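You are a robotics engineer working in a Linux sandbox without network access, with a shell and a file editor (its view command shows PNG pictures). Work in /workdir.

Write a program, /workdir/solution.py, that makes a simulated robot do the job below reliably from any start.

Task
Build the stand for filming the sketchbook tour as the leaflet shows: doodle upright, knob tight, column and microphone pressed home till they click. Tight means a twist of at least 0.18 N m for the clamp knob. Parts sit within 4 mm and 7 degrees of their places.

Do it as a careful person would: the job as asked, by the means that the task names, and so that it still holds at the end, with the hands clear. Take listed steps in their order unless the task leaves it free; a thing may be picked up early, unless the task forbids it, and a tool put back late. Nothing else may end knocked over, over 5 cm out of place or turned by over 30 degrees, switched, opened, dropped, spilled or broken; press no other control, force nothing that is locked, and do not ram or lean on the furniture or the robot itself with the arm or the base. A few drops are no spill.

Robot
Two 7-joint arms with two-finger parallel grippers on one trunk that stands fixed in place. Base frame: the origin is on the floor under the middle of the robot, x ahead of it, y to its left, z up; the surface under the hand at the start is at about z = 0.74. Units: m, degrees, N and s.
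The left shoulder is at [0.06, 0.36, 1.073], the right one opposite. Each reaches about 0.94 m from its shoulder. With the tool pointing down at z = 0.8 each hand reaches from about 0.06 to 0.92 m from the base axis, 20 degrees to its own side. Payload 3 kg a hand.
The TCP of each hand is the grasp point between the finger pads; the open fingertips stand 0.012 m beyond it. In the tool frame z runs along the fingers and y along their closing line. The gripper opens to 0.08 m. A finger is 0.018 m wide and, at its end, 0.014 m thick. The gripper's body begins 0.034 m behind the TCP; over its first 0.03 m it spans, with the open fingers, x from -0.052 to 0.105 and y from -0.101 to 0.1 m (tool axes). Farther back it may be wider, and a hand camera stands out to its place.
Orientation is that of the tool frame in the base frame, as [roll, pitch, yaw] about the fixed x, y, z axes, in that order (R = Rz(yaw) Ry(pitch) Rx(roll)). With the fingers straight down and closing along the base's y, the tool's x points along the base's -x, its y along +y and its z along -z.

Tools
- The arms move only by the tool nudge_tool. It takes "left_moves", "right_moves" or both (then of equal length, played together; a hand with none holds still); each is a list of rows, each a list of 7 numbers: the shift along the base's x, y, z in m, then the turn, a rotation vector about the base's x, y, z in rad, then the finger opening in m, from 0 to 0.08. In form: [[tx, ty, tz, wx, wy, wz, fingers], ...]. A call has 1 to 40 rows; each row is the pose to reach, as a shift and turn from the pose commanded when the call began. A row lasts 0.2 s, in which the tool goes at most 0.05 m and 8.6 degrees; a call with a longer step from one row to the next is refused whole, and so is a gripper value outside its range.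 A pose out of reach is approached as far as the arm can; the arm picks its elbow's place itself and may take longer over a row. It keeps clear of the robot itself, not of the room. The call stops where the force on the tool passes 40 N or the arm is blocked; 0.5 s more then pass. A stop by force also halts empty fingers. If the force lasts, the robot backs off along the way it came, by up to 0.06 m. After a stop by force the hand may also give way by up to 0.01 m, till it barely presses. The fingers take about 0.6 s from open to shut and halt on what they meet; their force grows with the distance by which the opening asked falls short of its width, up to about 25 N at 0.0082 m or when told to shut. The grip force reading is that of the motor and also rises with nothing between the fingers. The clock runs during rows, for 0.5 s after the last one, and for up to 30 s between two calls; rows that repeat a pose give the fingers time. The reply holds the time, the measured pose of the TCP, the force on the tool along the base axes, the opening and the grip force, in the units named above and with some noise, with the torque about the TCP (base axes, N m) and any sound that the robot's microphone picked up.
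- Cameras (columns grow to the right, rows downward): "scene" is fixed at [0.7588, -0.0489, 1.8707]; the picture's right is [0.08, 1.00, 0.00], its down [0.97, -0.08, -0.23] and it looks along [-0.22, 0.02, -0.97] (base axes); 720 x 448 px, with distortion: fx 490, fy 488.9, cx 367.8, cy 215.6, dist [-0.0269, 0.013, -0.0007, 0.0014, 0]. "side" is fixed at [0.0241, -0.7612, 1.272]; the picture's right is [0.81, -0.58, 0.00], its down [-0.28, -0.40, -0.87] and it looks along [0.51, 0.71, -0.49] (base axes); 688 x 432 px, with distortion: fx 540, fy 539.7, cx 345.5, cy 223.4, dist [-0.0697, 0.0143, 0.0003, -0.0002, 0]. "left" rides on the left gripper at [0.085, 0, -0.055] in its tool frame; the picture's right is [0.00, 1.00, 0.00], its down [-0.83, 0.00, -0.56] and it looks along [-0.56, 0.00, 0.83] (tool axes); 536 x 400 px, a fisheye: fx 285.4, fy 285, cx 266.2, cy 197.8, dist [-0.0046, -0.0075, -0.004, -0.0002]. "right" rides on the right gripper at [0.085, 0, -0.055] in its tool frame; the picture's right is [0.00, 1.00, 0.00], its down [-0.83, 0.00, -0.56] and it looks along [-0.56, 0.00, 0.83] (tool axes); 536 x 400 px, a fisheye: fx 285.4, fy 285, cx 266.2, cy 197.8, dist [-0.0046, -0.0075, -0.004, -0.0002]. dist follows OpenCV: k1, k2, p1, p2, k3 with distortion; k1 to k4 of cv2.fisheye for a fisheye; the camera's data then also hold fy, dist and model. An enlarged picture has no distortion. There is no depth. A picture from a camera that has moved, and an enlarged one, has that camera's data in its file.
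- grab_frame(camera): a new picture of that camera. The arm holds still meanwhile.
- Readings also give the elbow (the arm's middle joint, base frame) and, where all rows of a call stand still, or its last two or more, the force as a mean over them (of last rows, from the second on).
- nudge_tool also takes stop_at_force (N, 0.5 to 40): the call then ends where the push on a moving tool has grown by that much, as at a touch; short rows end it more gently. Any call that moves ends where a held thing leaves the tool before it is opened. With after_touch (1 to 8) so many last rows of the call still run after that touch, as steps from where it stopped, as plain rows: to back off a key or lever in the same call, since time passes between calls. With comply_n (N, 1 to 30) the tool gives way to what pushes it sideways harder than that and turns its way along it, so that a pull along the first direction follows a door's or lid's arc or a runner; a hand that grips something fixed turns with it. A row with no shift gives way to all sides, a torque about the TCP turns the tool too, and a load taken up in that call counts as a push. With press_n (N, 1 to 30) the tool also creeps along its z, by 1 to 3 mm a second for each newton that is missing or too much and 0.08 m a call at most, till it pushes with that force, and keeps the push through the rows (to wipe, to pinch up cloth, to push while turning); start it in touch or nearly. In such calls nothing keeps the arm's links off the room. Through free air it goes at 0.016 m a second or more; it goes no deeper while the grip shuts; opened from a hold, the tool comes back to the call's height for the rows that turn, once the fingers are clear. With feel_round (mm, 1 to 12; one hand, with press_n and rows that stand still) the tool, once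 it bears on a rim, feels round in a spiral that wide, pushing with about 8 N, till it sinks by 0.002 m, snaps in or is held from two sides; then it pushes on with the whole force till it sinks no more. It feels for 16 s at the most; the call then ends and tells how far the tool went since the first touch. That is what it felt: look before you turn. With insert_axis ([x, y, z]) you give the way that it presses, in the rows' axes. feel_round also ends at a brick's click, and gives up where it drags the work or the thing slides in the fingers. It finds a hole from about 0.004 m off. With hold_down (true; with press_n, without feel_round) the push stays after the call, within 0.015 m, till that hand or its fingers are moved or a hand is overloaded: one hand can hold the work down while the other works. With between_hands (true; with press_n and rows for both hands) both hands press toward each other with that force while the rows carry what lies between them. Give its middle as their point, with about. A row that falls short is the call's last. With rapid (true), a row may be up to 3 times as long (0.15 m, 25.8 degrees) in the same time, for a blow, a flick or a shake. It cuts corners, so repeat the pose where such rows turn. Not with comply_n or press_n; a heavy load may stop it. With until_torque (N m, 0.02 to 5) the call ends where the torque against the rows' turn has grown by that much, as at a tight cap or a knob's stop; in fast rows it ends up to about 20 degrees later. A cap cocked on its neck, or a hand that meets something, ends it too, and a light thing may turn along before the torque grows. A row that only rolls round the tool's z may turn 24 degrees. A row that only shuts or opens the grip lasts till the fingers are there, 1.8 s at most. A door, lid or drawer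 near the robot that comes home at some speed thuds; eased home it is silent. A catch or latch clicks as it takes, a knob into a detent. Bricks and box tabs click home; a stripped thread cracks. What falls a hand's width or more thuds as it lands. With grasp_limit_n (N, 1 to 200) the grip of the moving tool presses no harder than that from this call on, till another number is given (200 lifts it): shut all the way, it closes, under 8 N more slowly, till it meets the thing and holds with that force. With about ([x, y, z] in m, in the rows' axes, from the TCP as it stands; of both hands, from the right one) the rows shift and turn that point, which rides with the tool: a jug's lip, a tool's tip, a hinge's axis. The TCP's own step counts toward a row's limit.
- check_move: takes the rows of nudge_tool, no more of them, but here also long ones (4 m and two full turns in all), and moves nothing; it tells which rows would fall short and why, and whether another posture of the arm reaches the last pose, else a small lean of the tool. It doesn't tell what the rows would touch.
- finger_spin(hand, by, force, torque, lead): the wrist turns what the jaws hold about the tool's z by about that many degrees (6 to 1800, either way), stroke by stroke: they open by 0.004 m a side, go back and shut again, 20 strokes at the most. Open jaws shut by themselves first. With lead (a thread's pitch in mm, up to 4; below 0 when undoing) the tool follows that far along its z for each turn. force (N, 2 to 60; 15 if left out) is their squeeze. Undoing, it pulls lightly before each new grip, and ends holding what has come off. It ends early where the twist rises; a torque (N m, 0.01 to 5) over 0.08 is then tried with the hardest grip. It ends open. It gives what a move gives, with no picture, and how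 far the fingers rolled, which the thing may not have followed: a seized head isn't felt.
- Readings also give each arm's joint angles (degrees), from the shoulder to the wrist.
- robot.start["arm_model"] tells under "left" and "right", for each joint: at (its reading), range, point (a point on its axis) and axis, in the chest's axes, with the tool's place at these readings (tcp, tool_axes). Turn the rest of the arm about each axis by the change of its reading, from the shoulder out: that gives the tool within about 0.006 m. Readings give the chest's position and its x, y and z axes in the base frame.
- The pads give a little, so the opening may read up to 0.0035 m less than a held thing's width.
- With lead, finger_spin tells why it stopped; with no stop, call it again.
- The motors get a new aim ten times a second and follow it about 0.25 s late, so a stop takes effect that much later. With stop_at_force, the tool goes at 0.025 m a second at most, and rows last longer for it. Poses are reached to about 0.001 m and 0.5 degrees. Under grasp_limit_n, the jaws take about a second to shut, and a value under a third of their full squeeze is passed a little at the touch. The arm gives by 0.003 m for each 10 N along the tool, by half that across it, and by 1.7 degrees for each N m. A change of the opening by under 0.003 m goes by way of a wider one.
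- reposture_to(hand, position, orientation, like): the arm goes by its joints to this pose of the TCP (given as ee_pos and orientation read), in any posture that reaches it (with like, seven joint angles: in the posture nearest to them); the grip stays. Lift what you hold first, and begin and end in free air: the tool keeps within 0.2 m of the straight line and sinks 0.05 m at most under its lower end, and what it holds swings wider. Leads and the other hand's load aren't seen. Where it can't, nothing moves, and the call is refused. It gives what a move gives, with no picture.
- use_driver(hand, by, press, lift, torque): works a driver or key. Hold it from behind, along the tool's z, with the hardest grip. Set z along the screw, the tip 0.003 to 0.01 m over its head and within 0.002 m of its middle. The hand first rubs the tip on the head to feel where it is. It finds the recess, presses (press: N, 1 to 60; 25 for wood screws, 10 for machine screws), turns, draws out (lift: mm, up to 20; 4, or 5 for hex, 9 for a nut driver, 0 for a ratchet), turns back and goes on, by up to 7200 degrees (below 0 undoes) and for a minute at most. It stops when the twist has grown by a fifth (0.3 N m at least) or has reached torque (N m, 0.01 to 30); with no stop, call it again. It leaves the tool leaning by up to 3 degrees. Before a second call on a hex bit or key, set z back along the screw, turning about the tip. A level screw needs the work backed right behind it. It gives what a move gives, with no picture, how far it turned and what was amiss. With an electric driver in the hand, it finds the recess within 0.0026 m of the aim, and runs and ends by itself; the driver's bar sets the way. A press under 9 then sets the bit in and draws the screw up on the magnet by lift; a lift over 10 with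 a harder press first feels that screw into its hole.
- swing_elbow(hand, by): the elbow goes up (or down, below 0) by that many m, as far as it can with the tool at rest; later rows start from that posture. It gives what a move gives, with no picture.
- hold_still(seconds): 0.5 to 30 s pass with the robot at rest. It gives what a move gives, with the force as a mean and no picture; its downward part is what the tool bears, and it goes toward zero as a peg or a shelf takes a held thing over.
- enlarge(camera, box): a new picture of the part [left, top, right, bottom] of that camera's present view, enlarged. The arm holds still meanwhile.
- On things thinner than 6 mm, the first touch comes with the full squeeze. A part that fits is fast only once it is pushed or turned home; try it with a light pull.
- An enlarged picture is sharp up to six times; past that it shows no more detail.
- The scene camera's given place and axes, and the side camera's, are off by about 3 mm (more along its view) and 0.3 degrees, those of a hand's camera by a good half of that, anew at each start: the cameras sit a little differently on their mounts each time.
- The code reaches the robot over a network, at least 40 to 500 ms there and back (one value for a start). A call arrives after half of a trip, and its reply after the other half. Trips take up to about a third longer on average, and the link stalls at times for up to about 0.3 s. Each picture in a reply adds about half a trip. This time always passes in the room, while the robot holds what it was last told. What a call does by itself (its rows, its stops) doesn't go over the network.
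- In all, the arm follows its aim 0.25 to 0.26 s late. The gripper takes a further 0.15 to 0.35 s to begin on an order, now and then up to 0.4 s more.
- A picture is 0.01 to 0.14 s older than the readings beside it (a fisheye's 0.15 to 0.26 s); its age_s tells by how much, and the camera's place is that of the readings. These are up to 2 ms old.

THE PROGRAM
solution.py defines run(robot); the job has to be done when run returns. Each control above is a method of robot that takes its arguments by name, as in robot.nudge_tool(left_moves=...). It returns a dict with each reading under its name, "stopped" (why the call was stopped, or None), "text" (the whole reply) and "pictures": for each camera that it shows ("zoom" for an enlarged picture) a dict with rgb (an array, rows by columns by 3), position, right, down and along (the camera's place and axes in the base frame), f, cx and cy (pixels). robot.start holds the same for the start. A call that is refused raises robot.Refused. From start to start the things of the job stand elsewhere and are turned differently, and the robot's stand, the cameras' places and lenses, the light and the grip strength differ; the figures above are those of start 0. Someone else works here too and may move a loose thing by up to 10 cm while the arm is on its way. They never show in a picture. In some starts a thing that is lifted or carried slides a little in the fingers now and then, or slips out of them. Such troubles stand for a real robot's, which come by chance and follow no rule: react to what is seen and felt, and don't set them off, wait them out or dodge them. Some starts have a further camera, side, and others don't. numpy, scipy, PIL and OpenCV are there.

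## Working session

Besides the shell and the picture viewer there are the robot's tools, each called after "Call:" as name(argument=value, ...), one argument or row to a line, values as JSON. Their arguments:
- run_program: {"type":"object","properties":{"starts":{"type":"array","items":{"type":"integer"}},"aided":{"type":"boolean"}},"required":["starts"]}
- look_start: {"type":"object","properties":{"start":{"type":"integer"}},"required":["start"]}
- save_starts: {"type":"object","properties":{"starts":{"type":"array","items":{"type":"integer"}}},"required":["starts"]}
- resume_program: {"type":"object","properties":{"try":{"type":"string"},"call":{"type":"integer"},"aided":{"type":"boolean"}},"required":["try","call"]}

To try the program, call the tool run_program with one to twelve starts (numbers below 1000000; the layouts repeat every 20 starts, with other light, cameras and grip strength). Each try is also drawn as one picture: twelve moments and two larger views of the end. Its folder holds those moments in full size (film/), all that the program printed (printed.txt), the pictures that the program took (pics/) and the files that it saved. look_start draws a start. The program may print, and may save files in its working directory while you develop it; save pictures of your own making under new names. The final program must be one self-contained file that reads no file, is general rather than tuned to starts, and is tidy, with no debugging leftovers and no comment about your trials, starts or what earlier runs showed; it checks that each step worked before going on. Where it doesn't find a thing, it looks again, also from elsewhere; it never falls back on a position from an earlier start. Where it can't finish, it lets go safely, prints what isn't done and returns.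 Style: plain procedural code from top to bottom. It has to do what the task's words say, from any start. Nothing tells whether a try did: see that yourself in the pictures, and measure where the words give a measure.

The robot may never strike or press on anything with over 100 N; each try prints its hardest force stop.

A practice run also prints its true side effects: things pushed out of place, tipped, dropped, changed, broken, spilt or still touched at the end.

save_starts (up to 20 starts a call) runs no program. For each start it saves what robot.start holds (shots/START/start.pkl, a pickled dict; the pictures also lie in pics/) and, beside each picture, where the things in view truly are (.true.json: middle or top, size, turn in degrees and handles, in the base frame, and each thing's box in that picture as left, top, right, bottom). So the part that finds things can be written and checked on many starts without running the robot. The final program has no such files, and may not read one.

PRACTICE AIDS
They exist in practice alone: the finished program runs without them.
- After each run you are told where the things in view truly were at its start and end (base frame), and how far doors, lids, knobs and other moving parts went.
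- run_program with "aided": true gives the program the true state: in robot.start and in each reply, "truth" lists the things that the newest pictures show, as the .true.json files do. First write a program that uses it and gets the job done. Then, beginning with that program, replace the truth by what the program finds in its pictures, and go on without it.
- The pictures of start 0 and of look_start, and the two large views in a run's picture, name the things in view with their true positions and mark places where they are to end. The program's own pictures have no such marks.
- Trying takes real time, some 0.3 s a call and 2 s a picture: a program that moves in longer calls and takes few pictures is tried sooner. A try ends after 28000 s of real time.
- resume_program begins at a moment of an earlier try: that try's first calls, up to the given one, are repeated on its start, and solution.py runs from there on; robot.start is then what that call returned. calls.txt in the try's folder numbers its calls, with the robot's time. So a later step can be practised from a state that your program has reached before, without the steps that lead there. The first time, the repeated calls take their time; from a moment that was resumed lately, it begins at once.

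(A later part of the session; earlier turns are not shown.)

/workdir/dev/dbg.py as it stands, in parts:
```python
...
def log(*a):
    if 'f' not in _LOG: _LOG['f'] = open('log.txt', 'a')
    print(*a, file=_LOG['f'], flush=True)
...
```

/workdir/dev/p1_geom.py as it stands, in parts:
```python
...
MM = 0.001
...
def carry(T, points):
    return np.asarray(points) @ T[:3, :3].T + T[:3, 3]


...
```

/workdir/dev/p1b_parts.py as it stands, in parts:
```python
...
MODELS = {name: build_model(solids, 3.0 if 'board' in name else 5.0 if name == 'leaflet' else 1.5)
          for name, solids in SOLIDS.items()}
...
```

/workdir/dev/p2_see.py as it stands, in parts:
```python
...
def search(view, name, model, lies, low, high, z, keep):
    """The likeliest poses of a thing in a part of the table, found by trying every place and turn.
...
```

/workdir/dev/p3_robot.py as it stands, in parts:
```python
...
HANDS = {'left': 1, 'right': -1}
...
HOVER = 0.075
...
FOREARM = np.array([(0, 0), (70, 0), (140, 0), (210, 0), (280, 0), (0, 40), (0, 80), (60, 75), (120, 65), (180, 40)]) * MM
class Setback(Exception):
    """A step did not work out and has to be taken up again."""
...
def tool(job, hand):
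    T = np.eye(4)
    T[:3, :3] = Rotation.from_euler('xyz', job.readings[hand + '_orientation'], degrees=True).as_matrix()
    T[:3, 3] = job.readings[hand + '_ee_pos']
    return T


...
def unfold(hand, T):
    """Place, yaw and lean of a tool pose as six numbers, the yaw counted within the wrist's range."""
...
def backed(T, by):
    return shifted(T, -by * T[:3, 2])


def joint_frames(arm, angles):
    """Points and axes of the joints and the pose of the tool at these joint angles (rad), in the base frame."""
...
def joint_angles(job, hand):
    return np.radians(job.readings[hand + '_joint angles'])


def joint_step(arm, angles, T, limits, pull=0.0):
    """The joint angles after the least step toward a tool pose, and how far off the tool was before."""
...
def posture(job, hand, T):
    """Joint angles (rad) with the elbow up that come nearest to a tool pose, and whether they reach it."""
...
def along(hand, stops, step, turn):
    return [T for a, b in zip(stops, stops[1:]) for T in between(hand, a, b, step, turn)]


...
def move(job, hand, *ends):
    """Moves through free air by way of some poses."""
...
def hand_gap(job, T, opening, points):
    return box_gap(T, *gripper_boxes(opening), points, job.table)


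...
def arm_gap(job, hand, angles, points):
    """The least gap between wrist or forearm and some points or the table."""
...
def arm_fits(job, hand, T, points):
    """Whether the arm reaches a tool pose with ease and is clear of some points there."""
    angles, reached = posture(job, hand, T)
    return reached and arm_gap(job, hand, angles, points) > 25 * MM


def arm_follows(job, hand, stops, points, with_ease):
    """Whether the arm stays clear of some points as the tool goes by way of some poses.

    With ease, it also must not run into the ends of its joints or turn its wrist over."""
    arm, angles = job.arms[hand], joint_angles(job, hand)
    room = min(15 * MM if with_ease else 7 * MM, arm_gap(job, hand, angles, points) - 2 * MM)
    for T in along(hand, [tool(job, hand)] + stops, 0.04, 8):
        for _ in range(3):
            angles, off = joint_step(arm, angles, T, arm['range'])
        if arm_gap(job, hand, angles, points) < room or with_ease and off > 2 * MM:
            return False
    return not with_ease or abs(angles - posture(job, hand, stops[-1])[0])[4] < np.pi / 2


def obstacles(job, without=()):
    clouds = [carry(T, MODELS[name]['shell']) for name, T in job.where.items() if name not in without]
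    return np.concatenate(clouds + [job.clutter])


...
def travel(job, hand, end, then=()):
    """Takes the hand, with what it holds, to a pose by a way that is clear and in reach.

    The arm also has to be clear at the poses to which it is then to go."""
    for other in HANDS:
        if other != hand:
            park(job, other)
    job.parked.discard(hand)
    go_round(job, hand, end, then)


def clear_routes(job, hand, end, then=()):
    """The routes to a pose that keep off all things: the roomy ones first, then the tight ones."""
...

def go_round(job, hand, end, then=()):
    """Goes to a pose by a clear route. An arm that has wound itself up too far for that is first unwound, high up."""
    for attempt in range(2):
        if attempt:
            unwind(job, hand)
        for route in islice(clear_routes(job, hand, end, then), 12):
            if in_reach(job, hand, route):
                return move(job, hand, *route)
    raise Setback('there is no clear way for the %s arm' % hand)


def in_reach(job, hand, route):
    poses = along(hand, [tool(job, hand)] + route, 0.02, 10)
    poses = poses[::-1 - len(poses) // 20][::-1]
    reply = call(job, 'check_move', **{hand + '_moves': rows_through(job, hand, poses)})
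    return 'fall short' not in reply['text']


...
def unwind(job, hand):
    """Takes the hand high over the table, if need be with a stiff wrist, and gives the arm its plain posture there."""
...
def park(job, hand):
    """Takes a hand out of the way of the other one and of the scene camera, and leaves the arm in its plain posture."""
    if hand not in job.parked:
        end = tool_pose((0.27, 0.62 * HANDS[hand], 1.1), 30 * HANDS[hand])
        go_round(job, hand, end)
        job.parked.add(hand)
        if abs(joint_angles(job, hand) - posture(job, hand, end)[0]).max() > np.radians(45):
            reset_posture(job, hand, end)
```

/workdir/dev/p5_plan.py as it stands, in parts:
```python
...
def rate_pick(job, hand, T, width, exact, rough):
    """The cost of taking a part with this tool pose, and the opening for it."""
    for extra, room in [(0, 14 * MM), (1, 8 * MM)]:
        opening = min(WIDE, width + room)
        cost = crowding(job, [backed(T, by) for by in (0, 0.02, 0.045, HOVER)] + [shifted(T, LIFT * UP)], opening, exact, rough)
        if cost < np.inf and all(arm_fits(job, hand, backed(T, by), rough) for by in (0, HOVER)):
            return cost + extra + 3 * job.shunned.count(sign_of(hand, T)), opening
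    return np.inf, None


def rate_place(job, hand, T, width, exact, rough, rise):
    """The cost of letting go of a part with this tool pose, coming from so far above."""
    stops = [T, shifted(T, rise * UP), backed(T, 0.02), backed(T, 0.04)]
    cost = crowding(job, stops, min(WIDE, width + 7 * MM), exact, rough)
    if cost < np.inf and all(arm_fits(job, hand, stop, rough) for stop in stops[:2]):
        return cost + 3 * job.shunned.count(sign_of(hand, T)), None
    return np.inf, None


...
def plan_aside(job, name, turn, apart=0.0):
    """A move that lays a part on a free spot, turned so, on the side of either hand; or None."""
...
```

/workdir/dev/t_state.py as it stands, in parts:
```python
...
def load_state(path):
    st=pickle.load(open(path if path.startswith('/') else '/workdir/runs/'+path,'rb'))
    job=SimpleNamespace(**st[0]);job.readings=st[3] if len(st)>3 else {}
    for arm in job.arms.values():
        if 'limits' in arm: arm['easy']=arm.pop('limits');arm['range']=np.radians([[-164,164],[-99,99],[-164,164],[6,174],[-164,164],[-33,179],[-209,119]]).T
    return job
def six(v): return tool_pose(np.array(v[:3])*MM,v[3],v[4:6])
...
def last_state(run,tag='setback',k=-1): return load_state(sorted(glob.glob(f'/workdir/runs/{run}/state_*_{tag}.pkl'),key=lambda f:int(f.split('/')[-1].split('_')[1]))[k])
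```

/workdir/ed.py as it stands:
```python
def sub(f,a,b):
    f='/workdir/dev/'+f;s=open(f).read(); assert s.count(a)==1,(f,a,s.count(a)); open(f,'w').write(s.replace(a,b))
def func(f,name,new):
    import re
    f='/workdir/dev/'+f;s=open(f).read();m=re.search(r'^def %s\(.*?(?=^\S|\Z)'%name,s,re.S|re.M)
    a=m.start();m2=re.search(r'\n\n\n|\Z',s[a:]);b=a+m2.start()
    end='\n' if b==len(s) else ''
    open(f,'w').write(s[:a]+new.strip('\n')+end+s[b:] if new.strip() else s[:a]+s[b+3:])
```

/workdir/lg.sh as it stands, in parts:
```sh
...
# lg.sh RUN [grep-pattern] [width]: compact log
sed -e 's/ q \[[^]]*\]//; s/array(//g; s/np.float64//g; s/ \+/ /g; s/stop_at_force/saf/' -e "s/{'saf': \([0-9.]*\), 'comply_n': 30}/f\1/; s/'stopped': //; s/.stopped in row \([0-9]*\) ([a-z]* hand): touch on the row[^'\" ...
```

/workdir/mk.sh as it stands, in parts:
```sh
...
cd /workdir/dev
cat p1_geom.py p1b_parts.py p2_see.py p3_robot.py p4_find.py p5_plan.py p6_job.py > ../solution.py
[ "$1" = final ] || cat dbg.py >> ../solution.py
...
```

```bash
cd /workdir; awk '/===== microphone/,/===== camera/' runs/021_start46/log.txt | sed 's/array(//g; s/np.float64//g' | grep -v '^sight' | cut -c1-260 | head -90
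```

```text
===== microphone at call 292 cpu 126
plan microphone ('right', 'stand', 'cost 0.6', 'tcp', [-0. ,  0. , 32.2]), 'pick', [59., -0., -1.]), 'place', [75.,  0.,  0.]), 'fall', (0.0)) 0.1s
  #294 t791.1 nudge r 23  [ 745.8 -222.9  881.3   58.9   -0.    -0.6] F [0.4, -1.0, -0.1] o 0.0803 q [-131  -52  131   89   44   60  -70] 
fit recognise microphone v [295] x4 score 0.88 moved [-0.97 -0.4   0.62] [-0.04 -0.02  1.54] err [-1.2  0.5  0.8] 0.1s
fit refresh_neighbours leaflet v [295] x1 score 0.18 moved [-0.03  1.38  0.  ] [-0.    0.    0.38] err  0.1s
fit refresh_neighbours right board v [295] x1 score 0.58 moved [-1.49 -0.5   0.  ] [ 0.    0.   -0.02] err  0.1s
plan microphone ('right', 'stand', 'cost 0.6', 'tcp', [-0. ,  0. , 32.2]), 'pick', [60., -0., -0.]), 'place', [75.,  0.,  0.]), 'fall', (0.0)) 0.1s
  #297 t804.5 nudge r 18  [ 675.6 -180.6  848.7   60.1    0.     0.1] F [-0.2, 0.0, 0.1] o 0.0347 q [-120  -46  131  104   45   51  -70] 
fit recognise microphone v [295, 298] x4 score 0.88 moved [ 0.09 -0.31  0.54] [-0.03 -0.01  0.71] err [-1.1  0.2  1.3] 0.3s
plan microphone ('right', 'stand', 'cost 0.6', 'tcp', [-0. ,  0. , 32.2]), 'pick', [61., -0., -0.]), 'place', [75.,  0.,  0.]), 'fall', (0.0)) 0.1s
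  #299 t806.9 nudge r 3  [ 675.5 -180.6  848.7   60.     0.1    0. ] F [0.1, -1.0, -0.9] o 0.0347 q [-120  -46  131  104   45   51  -70] 
  #300 t809.3 nudge r 8 {'stop_at_force': 6, 'comply_n': 30} [ 675.3 -182.   823.7   61.     0.     0.1] F [-0.1, -0.4, -0.7] o 0.0347 q [-122  -49  133  103   47   49  -73] 
  #301 t810.6 nudge r 2 {'stop_at_force': 6, 'comply_n': 30} [ 676.7 -181.4  822.9   61.     0.     0.1] F [0.4, -0.4, 0.3] o 0.0347 q [-122  -49  133  103   47   50  -72] 
  #302 t811.8 nudge r 2 {'stop_at_force': 6, 'comply_n': 30} [ 675.5 -182.   823.2   61.3   -0.3   -0.2] F [-0.2, 0.0, 0.4] o 0.0347 q [-122  -49  133  104   47   49  -73] 
  #303 t815.5 nudge r 14 {'stop_at_force': 6, 'comply_n': 30} [ 681.3 -179.5  784.8   61.2    0.6   -0.9] F [-0.1, -0.7, 0.7] o 0.0347 q [-124  -53  136  101   51   46  -75] {'stopped': 'stopped in row 14 (right hand): the arm was blocked (forearm on something
SETBACK the fingers met something on their way to the microphone
  #304 t819.6 nudge r 16 {'stop_at_force': 8, 'comply_n': 30} [ 679.9 -179.8  843.    61.2    0.6   -0.8] F [0.4, -0.1, 0.3] o 0.0347 q [-120  -48  131  103   47   50  -73] {'hardest press of base, trunk or arm so far': '43 N', 'stops so far': 1}
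  #306 t824.6 nudge r 19  [ 268.1 -620.4 1100.4  -30.2   -0.1   -0. ] F [0.6, 0.3, 0.5] o 0.0347 q [-91 -49  33 150  25  75 -44] {'hardest press of base, trunk or arm so far': '43 N', 'stops so far': 1}
fit take_stock microphone v [None] x1 score 0.79 moved [ 0.47  0.79 -0.08] [-0.12 -0.53 -0.02] err [-0.7  1.   1.3] 0.0s
fit take_stock camera v [None] x1 score 0.76 moved [-0.4   1.9  -0.17] [-0.1  -0.76  0.1 ] err [-0.7  1.7 -0.5] 0.0s
  #317 t835.2 nudge r 19  [ 670.2 -186.9  846.2   50.2    0.     0.4] F [-0.2, 0.0, 0.7] o 0.0799 q [-119  -47  130  105   46   51  -62] {'hardest press of base, trunk or arm so far': '43 N', 'stops so far': 1}
  #320 t841.8 nudge r 23  [ 634.8 -131.7  930.3  -50.    -0.2    0.1] F [-0.2, -0.7, 0.1] o 0.0799 q [-98 -51 108 107  54  66  39] {'hardest press of base, trunk or arm so far': '43 N', 'stops so far': 1}
fit recognise microphone v [318, 321] x4 score 0.85 moved [ 0.52  0.78 -0.94] [0.03 0.05 1.63] err [-0.6  1.   0.4] 0.4s
plan microphone ('right', 'stand', 'cost 0.6', 'tcp', [-0. ,  0. , 32.2]), 'pick', [48.,  0.,  0.]), 'place', [75.,  0.,  0.]), 'fall', (0.0)) 0.1s
  #323 t847.7 nudge r 18  [ 736.4 -234.6  883.8   47.8   -0.     0.1] F [0.0, -0.5, -0.3] o 0.0799 q [-129  -52  128   91   45   60  -62] {'hardest press of base, trunk or arm so far': '43 N', 'stops so far': 1}
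fit recognise microphone v [324] x4 score 0.85 moved [-0.32 -0.18 -0.  ] [-0.05  0.02  0.78] err [-0.9  0.8  0.4] 0.2s
fit refresh_neighbours leaflet v [324] x1 score 0.26 moved [0.8 4.1 0. ] [-0.   -0.    0.39] err  0.1s
fit refresh_neighbours right board v [324] x1 score 0.61 moved [0.72 0.16 0.  ] [0.   0.   0.01] err  0.1s
plan microphone ('right', 'stand', 'cost 0.6', 'tcp', [-0. ,  0. , 32.2]), 'pick', [48., -0.,  0.]), 'place', [75.,  0.,  0.]), 'fall', (0.0)) 0.1s
  #326 t865.8 nudge r 22  [ 674.6 -181.7  849.3   48.5   -0.1    0.1] F [-0.3, -0.3, -0.2] o 0.0348 q [-121  -46  132  104   44   51  -59] {'hardest press of base, trunk or arm so far': '43 N', 'stops so far': 1}
fit recognise microphone v [324, 327] x4 score 0.83 moved [ 0.05 -0.37  0.61] [-0.07  0.04  0.44] err [-0.9  0.4  1. ] 0.3s
plan microphone ('right', 'stand', 'cost 0.6', 'tcp', [-0. ,  0. , 32.2]), 'pick', [34., -0.,  0.]), 'place', [75.,  0.,  0.]), 'fall', (0.0)) 0.2s
  #329 t881.0 nudge r 19  [ 676.5 -180.9  846.1   33.8    0.1   -0.1] F [-0.6, 0.2, 0.8] o 0.0348 q [-120  -47  131  104   45   51  -45] {'hardest press of base, trunk or arm so far': '43 N', 'stops so far': 1}
fit recognise microphone v [324, 327, 330] x4 score 0.83 moved [-0.03 -0.    0.02] [-0.11  0.07  2.33] err [-0.9  0.4  1. ] 0.3s
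plan microphone ('right', 'stand', 'cost 0.6', 'tcp', [-0. ,  0. , 32.2]), 'pick', [36., -0.,  0.]), 'place', [75.,  0.,  0.]), 'fall', (0.0)) 0.1s
  #331 t883.3 nudge r 3  [ 676.5 -181.   846.1   33.8    0.1   -0.2] F [-1.1, -1.1, -0.2] o 0.0348 q [-120  -47  131  104   45   51  -45] {'hardest press of base, trunk or arm so far': '43 N', 'stops so far': 1}
  #332 t885.6 nudge r 7 {'stop_at_force': 6, 'comply_n': 30} [ 676.2 -181.7  823.3   35.9   -0.4   -0. ] F [0.0, 0.2, 1.0] o 0.0348 q [-121  -49  133  103   47   50  -47] {'hardest press of base, trunk or arm so far': '43 N', 'stops so far': 1}
  #333 t889.1 nudge r 14 {'stop_at_force': 6, 'comply_n': 30} [ 681.6 -180.5  785.9   36.1    0.4   -0.7] F [0.1, -0.6, -0.4] o 0.0348 q [-124  -54  136  101   51   47  -49] {'stopped': 'stopped in row 14 (right hand): the arm was blocked (forearm on something
SETBACK the fingers met something on their way to the microphone
  #334 t893.2 nudge r 16 {'stop_at_force': 8, 'comply_n': 30} [ 680.1 -181.   844.9   36.1    0.4   -0.6] F [0.0, -0.4, -0.2] o 0.0348 q [-120  -48  130  103   47   51  -48] {'hardest press of base, trunk or arm so far': '45 N', 'stops so far': 2}
  #336 t898.3 nudge r 19  [ 271.7 -617.8 1098.8  -29.9   -0.     0.1] F [-0.5, -0.5, -0.5] o 0.0348 q [-86 -47  30 150  22  74 -41] {'hardest press of base, trunk or arm so far': '45 N', 'stops so far': 2}
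fit take_stock microphone v [None] x1 score 0.79 moved [ 0.37  0.54 -0.08] [-0.04 -0.55  0.03] err [-0.5  1.   1. ] 0.0s
fit take_stock camera v [None] x1 score 0.76 moved [-0.42  1.88 -0.16] [-0.1  -0.7   0.13] err [-0.7  1.7 -0.5] 0.0s
  #347 t908.5 nudge r 18  [ 669.4 -190.1  847.5   49.9   -0.1   -0.1] F [0.9, -0.3, -0.2] o 0.0802 q [-122  -44  133  106   42   49  -60] {'hardest press of base, trunk or arm so far': '45 N', 'stops so far': 2}
  #350 t914.8 nudge r 23  [ 633.2 -128.7  930.8  -49.9    0.3   -0.1] F [-0.3, -0.8, -1.1] o 0.0802 q [-99 -46 112 108  50  62  42] {'hardest press of base, trunk or arm so far': '45 N', 'stops so far': 2}
fit recognise microphone v [348, 351] x4 score 0.88 moved [ 0.42  0.67 -0.48] [-0.01  0.06 -3.13] err [-0.5  1.1  0.5] 0.4s
plan microphone ('right', 'stand', 'cost 0.7', 'tcp', [-0. ,  0. , 32.2]), 'pick', [ 3., -0.,  0.]), 'place', [90.,  0.,  0.]), 'fall', (0.0)) 0.3s
  #353 t919.4 nudge r 10  [ 682.  -261.   881.2    3.1   -0.1    0.1] F [0.0, 0.0, 0.8] o 0.0802 q [-122  -45  124  106   46   55  -22] {'hardest press of base, trunk or arm so far': '45 N', 'stops so far': 2}
fit recognise microphone v [354] x4 score 0.90 moved [ 0.18  0.49 -1.  ] [0.02 0.02 0.58] err [-0.3  1.6 -0.4] 0.2s
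fit refresh_neighbours leaflet v [354] x1 score 0.29 moved [3.23 4.07 0.  ] [-0.   -0.    0.43] err  0.1s
fit refresh_neighbours right board v [354] x1 score 0.50 moved [ 0.31  1.56 -0.  ] [ 0.    0.   -0.15] err  0.1s
plan microphone ('right', 'stand', 'cost 0.7', 'tcp', [-0. ,  0. , 32.2]), 'pick', [4., 0., 0.]), 'place', [90.,  0.,  0.]), 'fall', (0.0)) 0.2s
  #356 t970.0 nudge r 24 {'stop_at_force': 10} [ 449.7 -250.1 1122.7   45.     0.4   -0.2] F [-0.6, 0.0, -0.1] o 0.0353 q [-39 -41  45 137  29  76 -54] {'hardest press of base, trunk or arm so far': '45 N', 'stops so far': 2}
  #357 t972.6 repos r 0 {'position': [0.45, -0.25, 1.12], 'orientation': [-180.0, 0.0, -135.0], 'like': [15.736729720567725, -27.0400108893375, -0.014454765594482949, 138.70835302534738, -0.006177811227145136, 68.33263622677794, -29.26146402700689]} [ 449.9 -2
  #359 t977.9 nudge r 20  [ 676.2 -180.9  847.4    3.7    0.4    0.1] F [-0.3, -0.4, -0.1] o 0.0353 q [ 10  33   6 106  -5  41  15] {'hardest press of base, trunk or arm so far': '45 N', 'stops so far': 2}
fit recognise microphone v [354, 360] x4 score 0.91 moved [-0.52 -0.71  1.26] [0.06 0.09 2.05] err [-0.8  0.9  0.8] 0.3s
plan microphone ('right', 'stand', 'cost 0.7', 'tcp', [-0. ,  0. , 32.2]), 'pick', [6., 0., 0.]), 'place', [90.,  0.,  0.]), 'fall', (0.0)) 0.1s
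  #361 t980.3 nudge r 3  [ 676.1 -180.8  847.5    3.8    0.4    0. ] F [0.0, -0.9, 0.2] o 0.0353 q [ 10  33   6 106  -5  41  15] {'hardest press of base, trunk or arm so far': '45 N', 'stops so far': 2}
  #362 t982.7 nudge r 8 {'stop_at_force': 6, 'comply_n': 30} [ 676.4 -180.8  822.8    5.8   -0.1    0.3] F [0.6, -0.3, 0.5] o 0.0353 q [ 11  36   6 106  -6  39  14] {'hardest press of base, trunk or arm so far': '45 N', 'stops so far': 2}
  #363 t986.6 nudge r 14 {'stop_at_force': 6, 'comply_n': 30} [ 676.1 -181.2  773.8    5.8    0.1   -0.2] F [0.5, 0.7, 0.0] o 0.0353 q [ 11  42   5 105  -6  34  14] {'hardest press of base, trunk or arm so far': '45 N', 'stops so far': 2}
fit pick_up microphone v [364] x1 score 0.83 moved [ 0.35 -0.08  0.04] [-0.03  0.13  0.04] err [-0.5  0.8  0.8] 0.0s
  #365 t989.0 nudge r 3  [ 676.  -181.2  773.7    5.8    0.1   -0.2] F [0.0, 0.1, 0.0] o 0.0195 q [ 11  42   5 105  -6  34  14] {'hardest press of base, trunk or arm so far': '45 N', 'stops so far': 2}
fit measure_grip microphone v [366] x1 score 0.71 moved [-0.39  0.7  -0.06] [-0.06  0.17 -0.01] err [-0.5  0.6  0.9] 0.0s
  #367 t992.1 nudge r 9 {'stop_at_force': 12, 'comply_n': 30} [ 675.6 -181.5  802.9    5.8    0.1   -0.2] F [0.1, 0.2, -0.2] o 0.0195 q [ 11  38   6 106  -6  36  14] {'hardest press of base, trunk or arm so far': '45 N', 'stops so far': 2}
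  #369 t999.2 nudge r 26  [582.  -50.4 970.2  89.4   0.3  -0. ] F [-0.3, -0.4, -1.1] o 0.0195 q [ 11  17  21 112  -8  51 -54] {'hardest press of base, trunk or arm so far': '45 N', 'stops so far': 2}
fit measure_grip microphone v [370] x1 score 0.81 moved [-0.18  0.12 -0.21] [-0.01  0.03 -0.  ] err [-0.8 -0.6  0.6] 0.0s
fit refit_parent arm v [371] x1 score 0.54 moved [ 0.18 -0.26  0.01] [ 0. -0. -0.] err [-0.4  0.4 -0.2] 0.1s
fit refit_parent arm v [371] x1 score 0.56 moved [ 0.15 -0.46  0.01] [ 0.   -0.   -0.45] err [-0.2  0.4 -0.2] 0.1s
  #372 t1002.3 nudge r 5 {'stop_at_force': 6, 'comply_n': 30} [582.7 -50.6 957.9  89.9   0.3  -0. ] F [0.0, -1.0, -0.1] o 0.0195 q [ 11  18  21 113  -8  50 -54] {'hardest press of base, trunk or arm so far': '45 N', 'stops so far': 2}
   over [ 0.1 -0.3 10.5] [-0.2  0.   0.1]
  #373 t1004.6 nudge r 8 {'stop_at_force': 7, 'comply_n': 30} [582.7 -51.4 948.7  89.9   0.3  -0.1] F [-0.9, -0.2, 1.0] o 0.0195 q [ 11  19  21 113  -9  49 -54] {'stopped': "stopped in row 8 (right hand): touch on the row's line, as far along as the tool got",
   over [ 0.2 -1.1  1.3] [-0.2 -0.1  0.1]
  #374 t1007.1 nudge r 8 {'press_n': 15, 'insert_axis': [0, 0, -1]} [582.6 -51.2 948.6  89.8   0.3  -0.1] F [-5.4, -4.2, 15.6] o 0.0195 q [ 11  19  21 113  -9  49 -54] {'hardest press of base, trunk or arm so far': '45 N', 'stops so far': 2}
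  #375 t1009.9 nudge r 3  [582.6 -51.3 948.7  89.8   0.3  -0.1] F [-0.9, 0.3, -0.5] o 0.0283 q [ 11  19  21 114  -9  49 -54] {'hardest press of base, trunk or arm so far': '45 N', 'stops so far': 2}
  #376 t1012.9 nudge r 11 {'stop_at_force': 6, 'comply_n': 30} [582.7 -51.4 988.7  89.8   0.3  -0.1] F [-0.7, 0.6, -0.2] o 0.0283 q [ 10  16  21 112  -7  54 -55] {'hardest press of base, trunk or arm so far': '45 N', 'stops so far': 2}
TRUE base [0.56, -0.05, 0.762] -90.0 colu [-0.3  0.  -0.2] -90.0; micr [-0.3  0.   0.2] 27.0
===== camera at call 376 cpu 194
```

```bash
cd /workdir; cat dev/t_state.py; ls runs/021_start46/*.pkl; awk '/===== knob/,/===== micro/' runs/021_start46/log.txt | grep '^  #' | sed 's/{[^}]*}//g' | cut -c1-150 | tail -12; grep -h "blocked" runs/021_start46/log.txt | sed 's/.*stopped in row/stopped in row/' | head -2; grep -l "hardest press" runs/01[89]_*/log.txt runs/021*/log.txt
```

```text
exec(open('/workdir/dev/refit.py').read())
for f in ('p3_robot','p4_find','p5_plan','p6_job'): exec(open(f'/workdir/dev/{f}.py').read())
def set_tool(job,hand,T,opening=None):
    job.readings[hand+'_ee_pos']=T[:3,3].copy();job.readings[hand+'_orientation']=Rotation.from_matrix(T[:3,:3]).as_euler('xyz',degrees=True)
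    job.readings[hand+'_opening']=opening if opening is not None else 0.08
def load_state(path):
    st=pickle.load(open(path if path.startswith('/') else '/workdir/runs/'+path,'rb'))
    job=SimpleNamespace(**st[0]);job.readings=st[3] if len(st)>3 else {}
    for arm in job.arms.values():
        if 'limits' in arm: arm['easy']=arm.pop('limits');arm['range']=np.radians([[-164,164],[-99,99],[-164,164],[6,174],[-164,164],[-33,179],[-209,119]]).T
    return job
def six(v): return tool_pose(np.array(v[:3])*MM,v[3],v[4:6])
def why(job,name,goals,top=4):
    start=job.where[name];exact,rough=surroundings(job,name,[start]);own=carry(start,MODELS[name]['shell'])
    at_place=surroundings(job,name,goals);costs,holds,widths=grips(name)
    ends=np.array([T for g in goals for T in equals(name,g)]);picks,places=np.array(equals(name,start))@holds[:,None],ends@holds[:,None]
    for hand in HANDS:
        pc,qc=strain(job,hand,picks),strain(job,hand,places);tot=costs+pc.min(1)+qc.min(1)
        for k in np.argsort(tot)[:top]:
            i,j=pc[k].argmin(),qc[k].argmin();o=min(WIDE,widths[k]+.008);B=gripper_boxes(o)
            g=lambda T,P,t:float(round(box_gap(T,*B,P,job.table if t else -9)/MM,1))
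            print(hand,k,round(tot[k],1),holds[k][:3,3]/MM,'pick',unfold(hand,picks[k,i]),[g(picks[k,i],P,t) for P,t in ((exact,True),(own,False),(rough,False))],arm_fits(job,hand,picks[k,i],rough),'place',unfold(hand,places[k,j]),[g(places[k,j],P,True) for P in at_place],arm_fits(job,hand,places[k,j],at_place[1]))
def last_state(run,tag='setback',k=-1): return load_state(sorted(glob.glob(f'/workdir/runs/{run}/state_*_{tag}.pkl'),key=lambda f:int(f.split('/')[-1].split('_')[1]))[k])
runs/021_start46/state_055_battery.pkl
runs/021_start46/state_069_heldbattery.pkl
runs/021_start46/state_079_rest.pkl
runs/021_start46/state_091_heldrest.pkl
runs/021_start46/state_101_book.pkl
runs/021_start46/state_114_heldbook.pkl
runs/021_start46/state_124_column.pkl
runs/021_start46/state_144_heldcolumn.pkl
runs/021_start46/state_156_longspacer.pkl
runs/021_start46/state_174_heldlongspacer.pkl
runs/021_start46/state_184_ringlight.pkl
runs/021_start46/state_197_heldringlight.pkl
runs/021_start46/state_213_shortspacer.pkl
runs/021_start46/state_226_heldshortspacer.pkl
runs/021_start46/state_238_arm.pkl
runs/021_start46/state_252_heldarm.pkl
runs/021_start46/state_263_knob.pkl
runs/021_start46/state_277_heldknob.pkl
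runs/021_start46/state_292_microphone.pkl
runs/021_start46/state_303_setback.pkl
runs/021_start46/state_333_setback.pkl
runs/021_start46/state_366_heldmicrophone.pkl
runs/021_start46/state_376_camera.pkl
runs/021_start46/state_390_heldcamera.pkl
  #276 t582.6 nudge r 3  [ 450.8 -512.8  756.2   29.3    0.    -0.1] F [-0.2, -0.2, -0.1] o 0.0288 q [-146  -35  136  143   68   25  -99] 
  #278 t586.0 nudge r 9  [ 450.7 -512.8  785.9   29.3    0.    -0.1] F [-1.0, 0.3, 0.1] o 0.0288 q [-140  -30  130  146   61   27  -94] 
  #280 t593.7 nudge r 30  [629.5 -49.7 967.   73.    0.7   0.1] F [-0.4, 0.8, 0.0] o 0.0288 q [-103  -38  122  101   37   62  -67] 
  #283 t600.6 nudge r 4  [629.5 -52.6 956.1  69.3  -0.1   0.6] F [0.0, -0.3, 0.0] o 0.0288 q [-103  -40  122  101   38   62  -64] 
  #284 t601.9 nudge r 2  [629.1 -52.6 957.   69.3   0.4   0.5] F [0.8, -0.2, -0.1] o 0.0288 q [-103  -39  122  101   38   62  -64] 
  #285 t603.8 nudge r 10  [629.6 -51.5 948.9  69.3   0.4   0.3] F [1.0, 1.8, 0.7] o 0.0288 q [-103  -40  122  101   39   61  -64] 
  #286 t671.4 finge r 0  [ 629.9  -50.8  946.1 -101.3    0.8   -0.6] F [0.2, 0.0, 0.3] o 0.0453 q [-92 -62 100 100  64  76  95] 
  #287 t737.2 finge r 0  [ 629.7  -50.1  944.4 -102.2    0.1   -0.9] F [-0.5, 0.1, 0.1] o 0.0453 q [-92 -63 100 100  64  76  96] 
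  #288 t774.9 finge r 0  [630.1 -50.3 944.2  45.8   0.2  -0.9] F [-0.1, 0.6, 0.1] o 0.0453 q [-98 -47 115 101  47  63 -45] 
  #289 t776.8 nudge r 3  [630.1 -50.4 944.1  45.8   0.2  -0.9] F [0.1, -0.6, 0.7] o 0.0384 q [-98 -47 115 101  47  63 -45] 
  #290 t779.8 nudge r 11  [629.7 -50.3 984.2  45.8   0.2  -0.9] F [-0.1, 0.6, 0.6] o 0.0384 q [-96 -44 112 100  44  67 -44] 
  #292 t785.1 nudge r 20  [ 267.5 -620.1 1101.4  -30.1   -0.2    0.3] F [-0.3, 0.0, -0.3] o 0.0384 q [-86 -47  29 150  21  74 -41] 
stopped in row 14 (right hand)': 'the arm was blocked (forearm on something outside); the commanded pose is now the measured one'}
stopped in row 14 (right hand)': 'the arm was blocked (forearm on something outside); the commanded pose is now the measured one'}
runs/019_start46/log.txt
runs/021_start46/log.txt
```

```bash
cd /workdir; cat > /tmp/t1.py <<'E'
exec(open('/workdir/dev/t_state.py').read())
for f in ('021_start46/state_303_setback.pkl','021_start46/state_333_setback.pkl','019_start46/'+os.path.basename(sorted(glob.glob('/workdir/runs/019_start46/state_*_setback.pkl'))[0])):
    job=load_state(f); hand='right'; q=joint_angles(job,hand); P=obstacles(job)
    print(f,np.degrees(q).round(),'gap',arm_gap(job,hand,q,P)/MM)
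    joints,axes,T=joint_frames(job.arms[hand],q)
    print(' joints',joints.round(3).tolist())
    forearm = joints[5] + HANDS[hand] * FOREARM @ [axes[4], -axes[5]]
    for n in job.where:
        C=carry(job.where[n],MODELS[n]['shell']); d=np.linalg.norm(C[:,None]-forearm,axis=2)
        if d.min()<0.12:
            p=C[d.min(1).argmin()]; print('  ',n,(d.min(0)/MM).round(),'at',p.round(3),'local',(np.array([axes[4]*HANDS[hand],-axes[5]*HANDS[hand],np.cross(axes[4],axes[5])])@(p-joints[5])/MM).round())
E
OMP_NUM_THREADS=1 python3 /tmp/t1.py
```

```text
Traceback (most recent call last):
  File "/tmp/t1.py", line 2, in <module>
    for f in ('021_start46/state_303_setback.pkl','021_start46/state_333_setback.pkl','019_start46/'+os.path.basename(sorted(glob.glob('/workdir/runs/019_start46/state_*_setback.pkl'))[0])):
                                                                                                     ^^
NameError: name 'os' is not defined. Did you forget to import 'os'?
```

```bash
cd /workdir; sed -i '1a import os' /tmp/t1.py; OMP_NUM_THREADS=1 python3 /tmp/t1.py; ls runs/021_start46/film; grep -n "^30[34] \|^33[34] " runs/021_start46/calls.txt | cut -c1-200
```

```text
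021_start46/state_303_setback.pkl [-124.  -53.  136.  101.   51.   46.  -75.] gap -2.7502349936272816
 joints [[0.06, -0.36, 1.073], [0.06, -0.36, 1.073], [0.202, -0.15, 1.262], [0.27, -0.153, 1.214], [0.593, -0.161, 0.991], [0.593, -0.161, 0.991], [0.68, -0.181, 0.885]]
   column [128. 166. 220. 282. 346.  94.  66. 117. 175. 239.] at [ 0.63 -0.05  0.94] local [-45. 115. -34.]
   short spacer [133. 176. 233. 295. 360. 106.  90. 138. 194. 256.] at [ 0.62 -0.06  0.91] local [-61. 100. -63.]
   arm [117. 141. 181. 233. 292.  89.  69. 115. 159. 202.] at [ 0.62 -0.06  0.93] local [-46. 100. -47.]
   knob [111. 150. 205. 266. 330.  77.  52. 103. 160. 224.] at [ 0.62 -0.06  0.94] local [-38. 101. -30.]
021_start46/state_333_setback.pkl [-124.  -54.  136.  101.   51.   47.  -49.] gap -1.7854487263010144
 joints [[0.06, -0.36, 1.073], [0.06, -0.36, 1.073], [0.202, -0.149, 1.261], [0.269, -0.152, 1.214], [0.594, -0.162, 0.992], [0.594, -0.162, 0.992], [0.681, -0.182, 0.886]]
   column [128. 166. 220. 282. 346.  95.  67. 117. 176. 239.] at [ 0.63 -0.05  0.94] local [-45. 115. -36.]
   short spacer [134. 177. 233. 295. 360. 107.  91. 139. 195. 256.] at [ 0.62 -0.06  0.91] local [-60. 101. -65.]
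   arm [119. 142. 182. 233. 292.  90.  70. 116. 160. 203.] at [ 0.62 -0.06  0.93] local [-45. 101. -49.]
   knob [112. 150. 205. 266. 330.  78.  53. 103. 160. 224.] at [ 0.62 -0.06  0.94] local [-37. 101. -32.]
019_start46/state_301_setback.pkl [-120.  -57.  130.  101.   57.   50.  -77.] gap -0.0604437444811437
 joints [[0.06, -0.36, 1.073], [0.06, -0.36, 1.073], [0.19, -0.13, 1.247], [0.259, -0.136, 1.202], [0.592, -0.157, 0.995], [0.592, -0.157, 0.995], [0.679, -0.18, 0.889]]
   column [127. 164. 218. 279. 343.  94.  68. 117. 174. 237.] at [ 0.63 -0.05  0.94] local [-42. 112. -43.]
   short spacer [134. 175. 231. 292. 357. 108.  93. 139. 193. 253.] at [ 0.62 -0.06  0.91] local [-56.  97. -73.]
   arm [118. 139. 176. 227. 285.  91.  72. 116. 158. 198.] at [ 0.62 -0.06  0.93] local [-42.  98. -56.]
   knob [111. 148. 202. 263. 328.  78.  55. 102. 159. 222.] at [ 0.62 -0.06  0.94] local [-35.  98. -38.]
00_0s.png
01_31s.png
02_75s.png
03_129s.png
04_163s.png
05_232s.png
06_294s.png
07_418s.png
08_518s.png
09_737s.png
10_1023s.png
11_1095s.png
303:303 815.5 s nudge_tool
304:304 819.6 s nudge_tool
333:333 889.1 s nudge_tool
334:334 893.2 s nudge_tool
```

```bash
cd /workdir; cat > /tmp/t2.py <<'E'
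exec(open('/workdir/dev/t_state.py').read())
job=load_state('021_start46/state_303_setback.pkl'); hand='right'; P=obstacles(job); arm=job.arms[hand]
def sim(q,stops):
    q=np.radians(q); T0=joint_frames(arm,q)[2]
    for T in along(hand,[T0]+stops,0.04,8):
        for _ in range(3): q,off=joint_step(arm,q,T,arm['range'])
        print('  ',unfold(hand,T).round(3),np.degrees(q).round(),round(arm_gap(job,hand,q,P)/MM,1))
    return np.degrees(q)
sim([-131,-52,131,89,44,60,-70],[six([675.6,-180.6,848.7,60,0,0]),six([676,-181,773.7,60,0,0])])
print()
sim([-120,-46,131,104,45,51,-70],[six([676,-181,773.7,60,0,0])])
q=posture(job,hand,six([676,-181,773.7,60,0,0]))[0];print(np.degrees(q).round(),arm_gap(job,hand,q,P)/MM)
E
OMP_NUM_THREADS=1 python3 /tmp/t2.py; sed -n '/#294/,/#297/p' runs/021_start46/log.txt | cut -c1-200; sed -n 292,304p runs/021_start46/calls.txt
```

```text
   [ 0.72 -0.21  0.87 58.52  0.28  0.22] [-127.  -50.  131.   94.   44.   57.  -70.] 123.4
   [ 0.7  -0.2   0.86 59.26  0.14  0.11] [-124.  -48.  131.   99.   45.   54.  -71.] 136.9
   [ 0.68 -0.18  0.85 60.    0.   -0.  ] [-120.  -47.  131.  104.   45.   51.  -71.] 152.0
   [ 0.68 -0.18  0.81 60.    0.   -0.  ] [-122.  -50.  134.  103.   48.   49.  -72.] 22.7
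   [ 0.68 -0.18  0.77 60.    0.   -0.  ] [-124.  -54.  137.  101.   50.   46.  -73.] -12.2

   [ 0.68 -0.18  0.81 59.79  0.32 -0.18] [-122.  -50.  134.  103.   48.   48.  -72.] 25.0
   [ 0.68 -0.18  0.77 60.    0.   -0.  ] [-125.  -54.  137.  101.   50.   46.  -73.] -12.0
[ 16.  42.  -0. 105.   0.  34. -44.] 27.45567948629265
  #294 t791.1 nudge r 23  [ 745.8 -222.9  881.3   58.9   -0.    -0.6] F [0.4, -1.0, -0.1] o 0.0803 q [-131  -52  131   89   44   60  -70] 
fit recognise microphone v [295] x4 score 0.88 moved [-0.97 -0.4   0.62] [-0.04 -0.02  1.54] err [-1.2  0.5  0.8] 0.1s
fit refresh_neighbours leaflet v [295] x1 score 0.18 moved [-0.03  1.38  0.  ] [-0.    0.    0.38] err  0.1s
fit refresh_neighbours right board v [295] x1 score 0.58 moved [-1.49 -0.5   0.  ] [ 0.    0.   -0.02] err  0.1s
plan microphone ('right', 'stand', 'cost 0.6', 'tcp', array([-0. ,  0. , 32.2]), 'pick', array([60., -0., -0.]), 'place', array([75.,  0.,  0.]), 'fall', np.float64(0.0)) 0.1s
  #297 t804.5 nudge r 18  [ 675.6 -180.6  848.7   60.1    0.     0.1] F [-0.2, 0.0, 0.1] o 0.0347 q [-120  -46  131  104   45   51  -70] 
292 785.1 s nudge_tool
293 785.6 s check_move
294 791.1 s nudge_tool
295 791.4 s enlarge
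296 800.0 s check_move
297 804.5 s nudge_tool
298 804.8 s enlarge
299 806.9 s nudge_tool
300 809.3 s nudge_tool
301 810.6 s nudge_tool
302 811.8 s nudge_tool
303 815.5 s nudge_tool
304 819.6 s nudge_tool
```

```bash
cd /workdir; cat > /tmp/t3.py <<'E'
exec(open('/workdir/dev/t_state.py').read())
import time
job=last_state('021_start43','setback',0); hand='left'; P=obstacles(job); arm=job.arms[hand]
print(unfold(hand,tool(job,hand)),job.readings['left_joint angles'],job.opening)
plan=plan_aside(job,'long spacer',(0,0,0))
print(plan.hand,unfold(hand,plan.pick))
def sim(q,stops):
    q=np.radians(q); T0=joint_frames(arm,q)[2]
    for T in along(hand,[T0]+stops,0.04,8):
        for _ in range(3): q,off=joint_step(arm,q,T,arm['range'])
        print('  ',unfold(hand,T).round(3),np.degrees(q).round(),round(arm_gap(job,hand,q,P)/MM,1),round(off/MM,1),round(hand_gap(job,T,plan.opening,P)/MM,1))
    return np.degrees(q)
sim(job.readings['left_joint angles'],[backed(plan.pick,HOVER),plan.pick])
for T in (backed(plan.pick,HOVER),plan.pick):
    q=posture(job,hand,T)[0];print(np.degrees(q).round(),arm_gap(job,hand,q,P)/MM)
job.opening[hand]=plan.opening
t=time.process_time();print(len(list(islice(clear_routes(job,hand,backed(plan.pick,HOVER),[plan.pick]),2))),time.process_time()-t)
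E
OMP_NUM_THREADS=1 python3 /tmp/t3.py
python3 - <<'E'
import re,glob
for f in sorted(glob.glob('/workdir/runs/021*/log.txt')):
    out=[];n=0;m=0
    for l in open(f):
        g=re.search(r'#(\d+) t\S+ (\w+) (\w) .* q \[([^\]]*)\]',l)
        if g:
            q=[int(x) for x in g.group(4).split()];n+=1
            if abs(q[2])>90: m+=1;out.append(g.group(1)+g.group(3))
    print(f[-19:-8],n,m,out[:1],out[-1:])
E
```

```text
[  0.45   0.25   1.12 -45.2   -0.07  -0.07] [15.7, -27.1, 0.0, 138.8, 0.0, 68.2, -29.5] {'left': np.float64(0.04), 'right': np.float64(0.056)}
left [  0.81   0.06   0.79 -14.41  -1.78  -7.24]
   [  0.48   0.23   1.1  -42.62  -0.18  -0.69] [ 16. -21.   1. 137.   0.  63. -26.] 509.1 0.0 25.0
   [  0.51   0.22   1.08 -40.05  -0.32  -1.29] [ 15. -14.   2. 134.   0.  59. -23.] 486.7 0.0 25.0
   [  0.54   0.2    1.06 -37.49  -0.47  -1.88] [ 15.  -8.   3. 130.   0.  55. -20.] 464.2 0.0 25.0
   [  0.57   0.19   1.03 -34.92  -0.62  -2.48] [ 15.  -1.   3. 126.  -0.  52. -16.] 441.7 0.0 25.0
   [  0.6    0.17   1.01 -32.36  -0.76  -3.07] [ 16.   6.   4. 121.  -1.  50. -13.] 419.1 0.0 25.0
   [  0.63   0.16   0.99 -29.79  -0.91  -3.67] [ 16.  12.   4. 116.  -2.  48.  -9.] 396.5 0.0 25.0
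   [  0.66   0.14   0.97 -27.23  -1.05  -4.26] [ 17.  19.   3. 110.  -2.  47.  -6.] 373.9 0.0 25.0
   [  0.69   0.13   0.95 -24.66  -1.2   -4.86] [ 18.  26.   3. 103.  -3.  46.  -3.] 351.2 0.0 25.0
   [  0.71   0.11   0.93 -22.1   -1.35  -5.46] [19. 32.  2. 95. -3. 47.  0.] 328.5 0.0 15.5
   [  0.74   0.1    0.91 -19.54  -1.49  -6.05] [20. 40.  2. 86. -3. 48.  3.] 305.8 0.0 -4.8
   [  0.77   0.08   0.89 -16.97  -1.64  -6.65] [21. 48.  1. 76. -2. 50.  6.] 211.8 0.1 -6.1
   [  0.8    0.07   0.86 -14.41  -1.78  -7.24] [21. 57.  1. 62. -2. 53.  8.] 175.6 0.2 6.5
   [  0.81   0.07   0.83 -14.41  -1.78  -7.24] [21. 63.  1. 58. -2. 52.  8.] 39.1 0.0 3.0
   [  0.81   0.06   0.79 -14.41  -1.78  -7.24] [21. 69.  1. 52. -2. 51.  8.] 5.8 0.1 2.8
[22. 57. -0. 62. -1. 53.  8.] 175.62362609832033
[22. 69. -0. 52. -1. 51.  8.] 5.609792918009567
0 23.339558154
021_start43 238 21 ['301l'] ['365r']
021_start46 215 97 ['158l'] ['415r']
021_start48 225 24 ['169r'] ['395l']
021_start51 196 1 ['157l'] ['157l']
021_start52 205 1 ['170l'] ['170l']
021_start53 211 0 [] []
021_start54 193 16 ['158l'] ['354r']
021_start55 220 16 ['186l'] ['211r']
```

```bash
cd /workdir; python3 - <<'E'
import re,glob,collections
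S=collections.defaultdict(lambda:[0,0]); first=collections.Counter()
for f in sorted(glob.glob('/workdir/runs/01[89]*/log.txt')+glob.glob('/workdir/runs/021*/log.txt')):
    last={};part=''
    for l in open(f):
        if l.startswith('====='): part=l.split(' at ')[0][6:]
        g=re.search(r'#(\d+) t\S+ (\w+) (\w) .*?\[ *([-\d.]+) +([-\d.]+) +([-\d.]+) +[-\d.]+ +[-\d.]+ +[-\d.]+ *\] F .* q \[([^\]]*)\]',l)
        if g:
            h=g.group(3);q=[int(x) for x in g.group(7).split()];p=[float(g.group(k)) for k in (4,5,6)]
            parked=abs(p[0]-270)<8 and abs(abs(p[1])-620)<8
            if h in last:
                lp,lq=last[h]
                if lp and not parked:
                    k=round(lq[2]/10)*10;S[k][0]+=1;S[k][1]+=abs(q[2])>75
                elif not lp and abs(lq[2])<=75 and abs(q[2])>75: first[(part,h,'topark' if parked else '')]+=1
            last[h]=(parked,q)
print(sorted(S.items()));print(first.most_common())
E
```

```text
[(-50, [1, 0]), (-40, [34, 2]), (-30, [48, 1]), (-20, [81, 0]), (-10, [37, 0]), (0, [63, 3]), (10, [4, 0]), (20, [4, 2]), (30, [8, 6]), (40, [5, 4])]
[(('long spacer', 'l', 'topark'), 9), (('long spacer', 'r', ''), 6), (('', 'l', 'topark'), 4), (('', 'r', 'topark'), 4), (('ring light', 'l', ''), 3), (('camera', 'r', ''), 2), (('ring light', 'r', 'topark'), 1), (('camera', 'l', ''), 1), (('ring light', 'r', ''), 1), (('knob', 'r', ''), 1), (('camera', 'r', 'topark'), 1), (('short spacer', 'l', 'topark'), 1), (('arm', 'r', ''), 1), (('short spacer', 'l', ''), 1)]
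```

```bash
cd /workdir; cp -r dev /tmp/dev_bak_5; PYTHONPATH=. python3 - <<'E'
from ed import *
func('p3_robot.py','go_round','''def go_round(job, hand, end, then=()):
    """Goes to a pose by a clear route. An arm that has wound itself up too far for that is unwound, high up."""
    for attempt in range(2):
        if attempt:
            unwind(job, hand)
        route = next((route for route in islice(clear_routes(job, hand, end, then), 12) if in_reach(job, hand, route)), None)
        if route:
            move(job, hand, *route)
            if arm_follows(job, hand, then, obstacles(job), False):
                return
    raise Setback('there is no clear way for the %s arm' % hand)
''')
sub('p3_robot.py','''    for T in along(hand, [tool(job, hand)] + stops, 0.04, 8):
        for _ in range(3):''','''    for T in along(hand, [tool(job, hand), *stops], 0.04, 8):
        for _ in range(3):''')
sub('p3_robot.py','''        if abs(joint_angles(job, hand) - posture(job, hand, end)[0]).max() > np.radians(45):
            reset_posture''','''        off = np.degrees(joint_angles(job, hand) - posture(job, hand, end)[0])
        if abs(off).max() > 45 or off[2] > 12:
            reset_posture''')
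func('p3_robot.py','arm_fits','''def arm_fits(job, hand, T, *clouds):
    """Whether the arm reaches a tool pose with ease and is clear of some clouds of points there."""
    angles, reached = posture(job, hand, T)
    return reached and all(arm_gap(job, hand, angles, points) > 22 * MM for points in clouds)
''')
sub('p5_plan.py','arm_fits(job, hand, backed(T, by), rough)','arm_fits(job, hand, backed(T, by), exact, rough)')
sub('p5_plan.py','arm_fits(job, hand, stop, rough)','arm_fits(job, hand, stop, exact, rough)')
E
cat dev/t_plan.py; cat ed.py | head -30
```

```text
exec(open('/workdir/dev/off.py').read())
for f in ('p3_robot','p4_find','p5_plan'): exec(open(f'/workdir/dev/{f}.py').read())
np.set_printoptions(suppress=True,precision=1,linewidth=200)
def mkjob(s):
    st=pickle.load(open(f'/workdir/shots/{s}/start.pkl','rb'))
    job=SimpleNamespace(arms={h:read_arm(st,h) for h in HANDS},readings=st,table=0.74,fitted=['base'],held=None,clutter=np.zeros((0,3)),shunned=[],cleared=[])
    job.where={n:true_pose(s,n,MODELS) for n in MODELS if true_pose(s,n,MODELS) is not None}
    P=np.concatenate([carry(T,MODELS[n]['shell']) for n,T in job.where.items() if n!='leaflet'])[:,:2];job.table_top=ConvexHull(np.vstack([P,[[P[:,0].min(),-0.9],[0.9,-0.9]]])).equations
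    if 'leaflet' in job.where: job.where['leaflet']=job.where['leaflet']@pose(MODELS['leaflet']['middle']*[1,1,0])
    else: job.where["leaflet"]=job.where["base"]@pose((0.28,0,0))
    return job
if __name__=='__main__':
  for s in map(int,sys.argv[1:]):
    job=mkjob(s);o=[]
    for n in PARTS:
        while n=='column':
            t=time.time();p=plan_clearing(job);o.append('CLEAR %s %.0fs'%(p and (p.name,round(p.cost,1)),time.time()-t))
            if not p: break
            job.where[p.name]=p.goal;job.cleared.append(p.name)
        for _ in range(3):
            t=time.time()
            try: p=plan_fitting(job,n) if n in job.where else None
            except Setback: p=None
            if not p or p.cost>3.5 or time.time()-t>3 or not p.onto_stand or p.fall or _: o.append('%s:'%n[:5]+('%s%s %.1f z%.0f,x%.0f ln%.0f f%.0f'%('' if p.onto_stand else 'ASIDE ',p.hand[0],p.cost,inverse(p.grip)[2,3]/MM,inverse(p.grip)[0,3]/MM,lean_of(p.pick),p.fall/MM) if p else 'NONE' if n in job.where else '?')+' %.0fs'%(time.time()-t))
            if not p or p.onto_stand: break
            job.where[n]=p.goal
        job.where[n]=seat(job,n);job.fitted.append(n)
    print(s,' | '.join(o),flush=True)
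def sub(f,a,b):
    f='/workdir/dev/'+f;s=open(f).read(); assert s.count(a)==1,(f,a,s.count(a)); open(f,'w').write(s.replace(a,b))
def func(f,name,new):
    import re
    f='/workdir/dev/'+f;s=open(f).read();m=re.search(r'^def %s\(.*?(?=^\S|\Z)'%name,s,re.S|re.M)
    a=m.start();m2=re.search(r'\n\n\n|\Z',s[a:]);b=a+m2.start()
    end='\n' if b==len(s) else ''
    open(f,'w').write(s[:a]+new.strip('\n')+end+s[b:] if new.strip() else s[:a]+s[b+3:])
```

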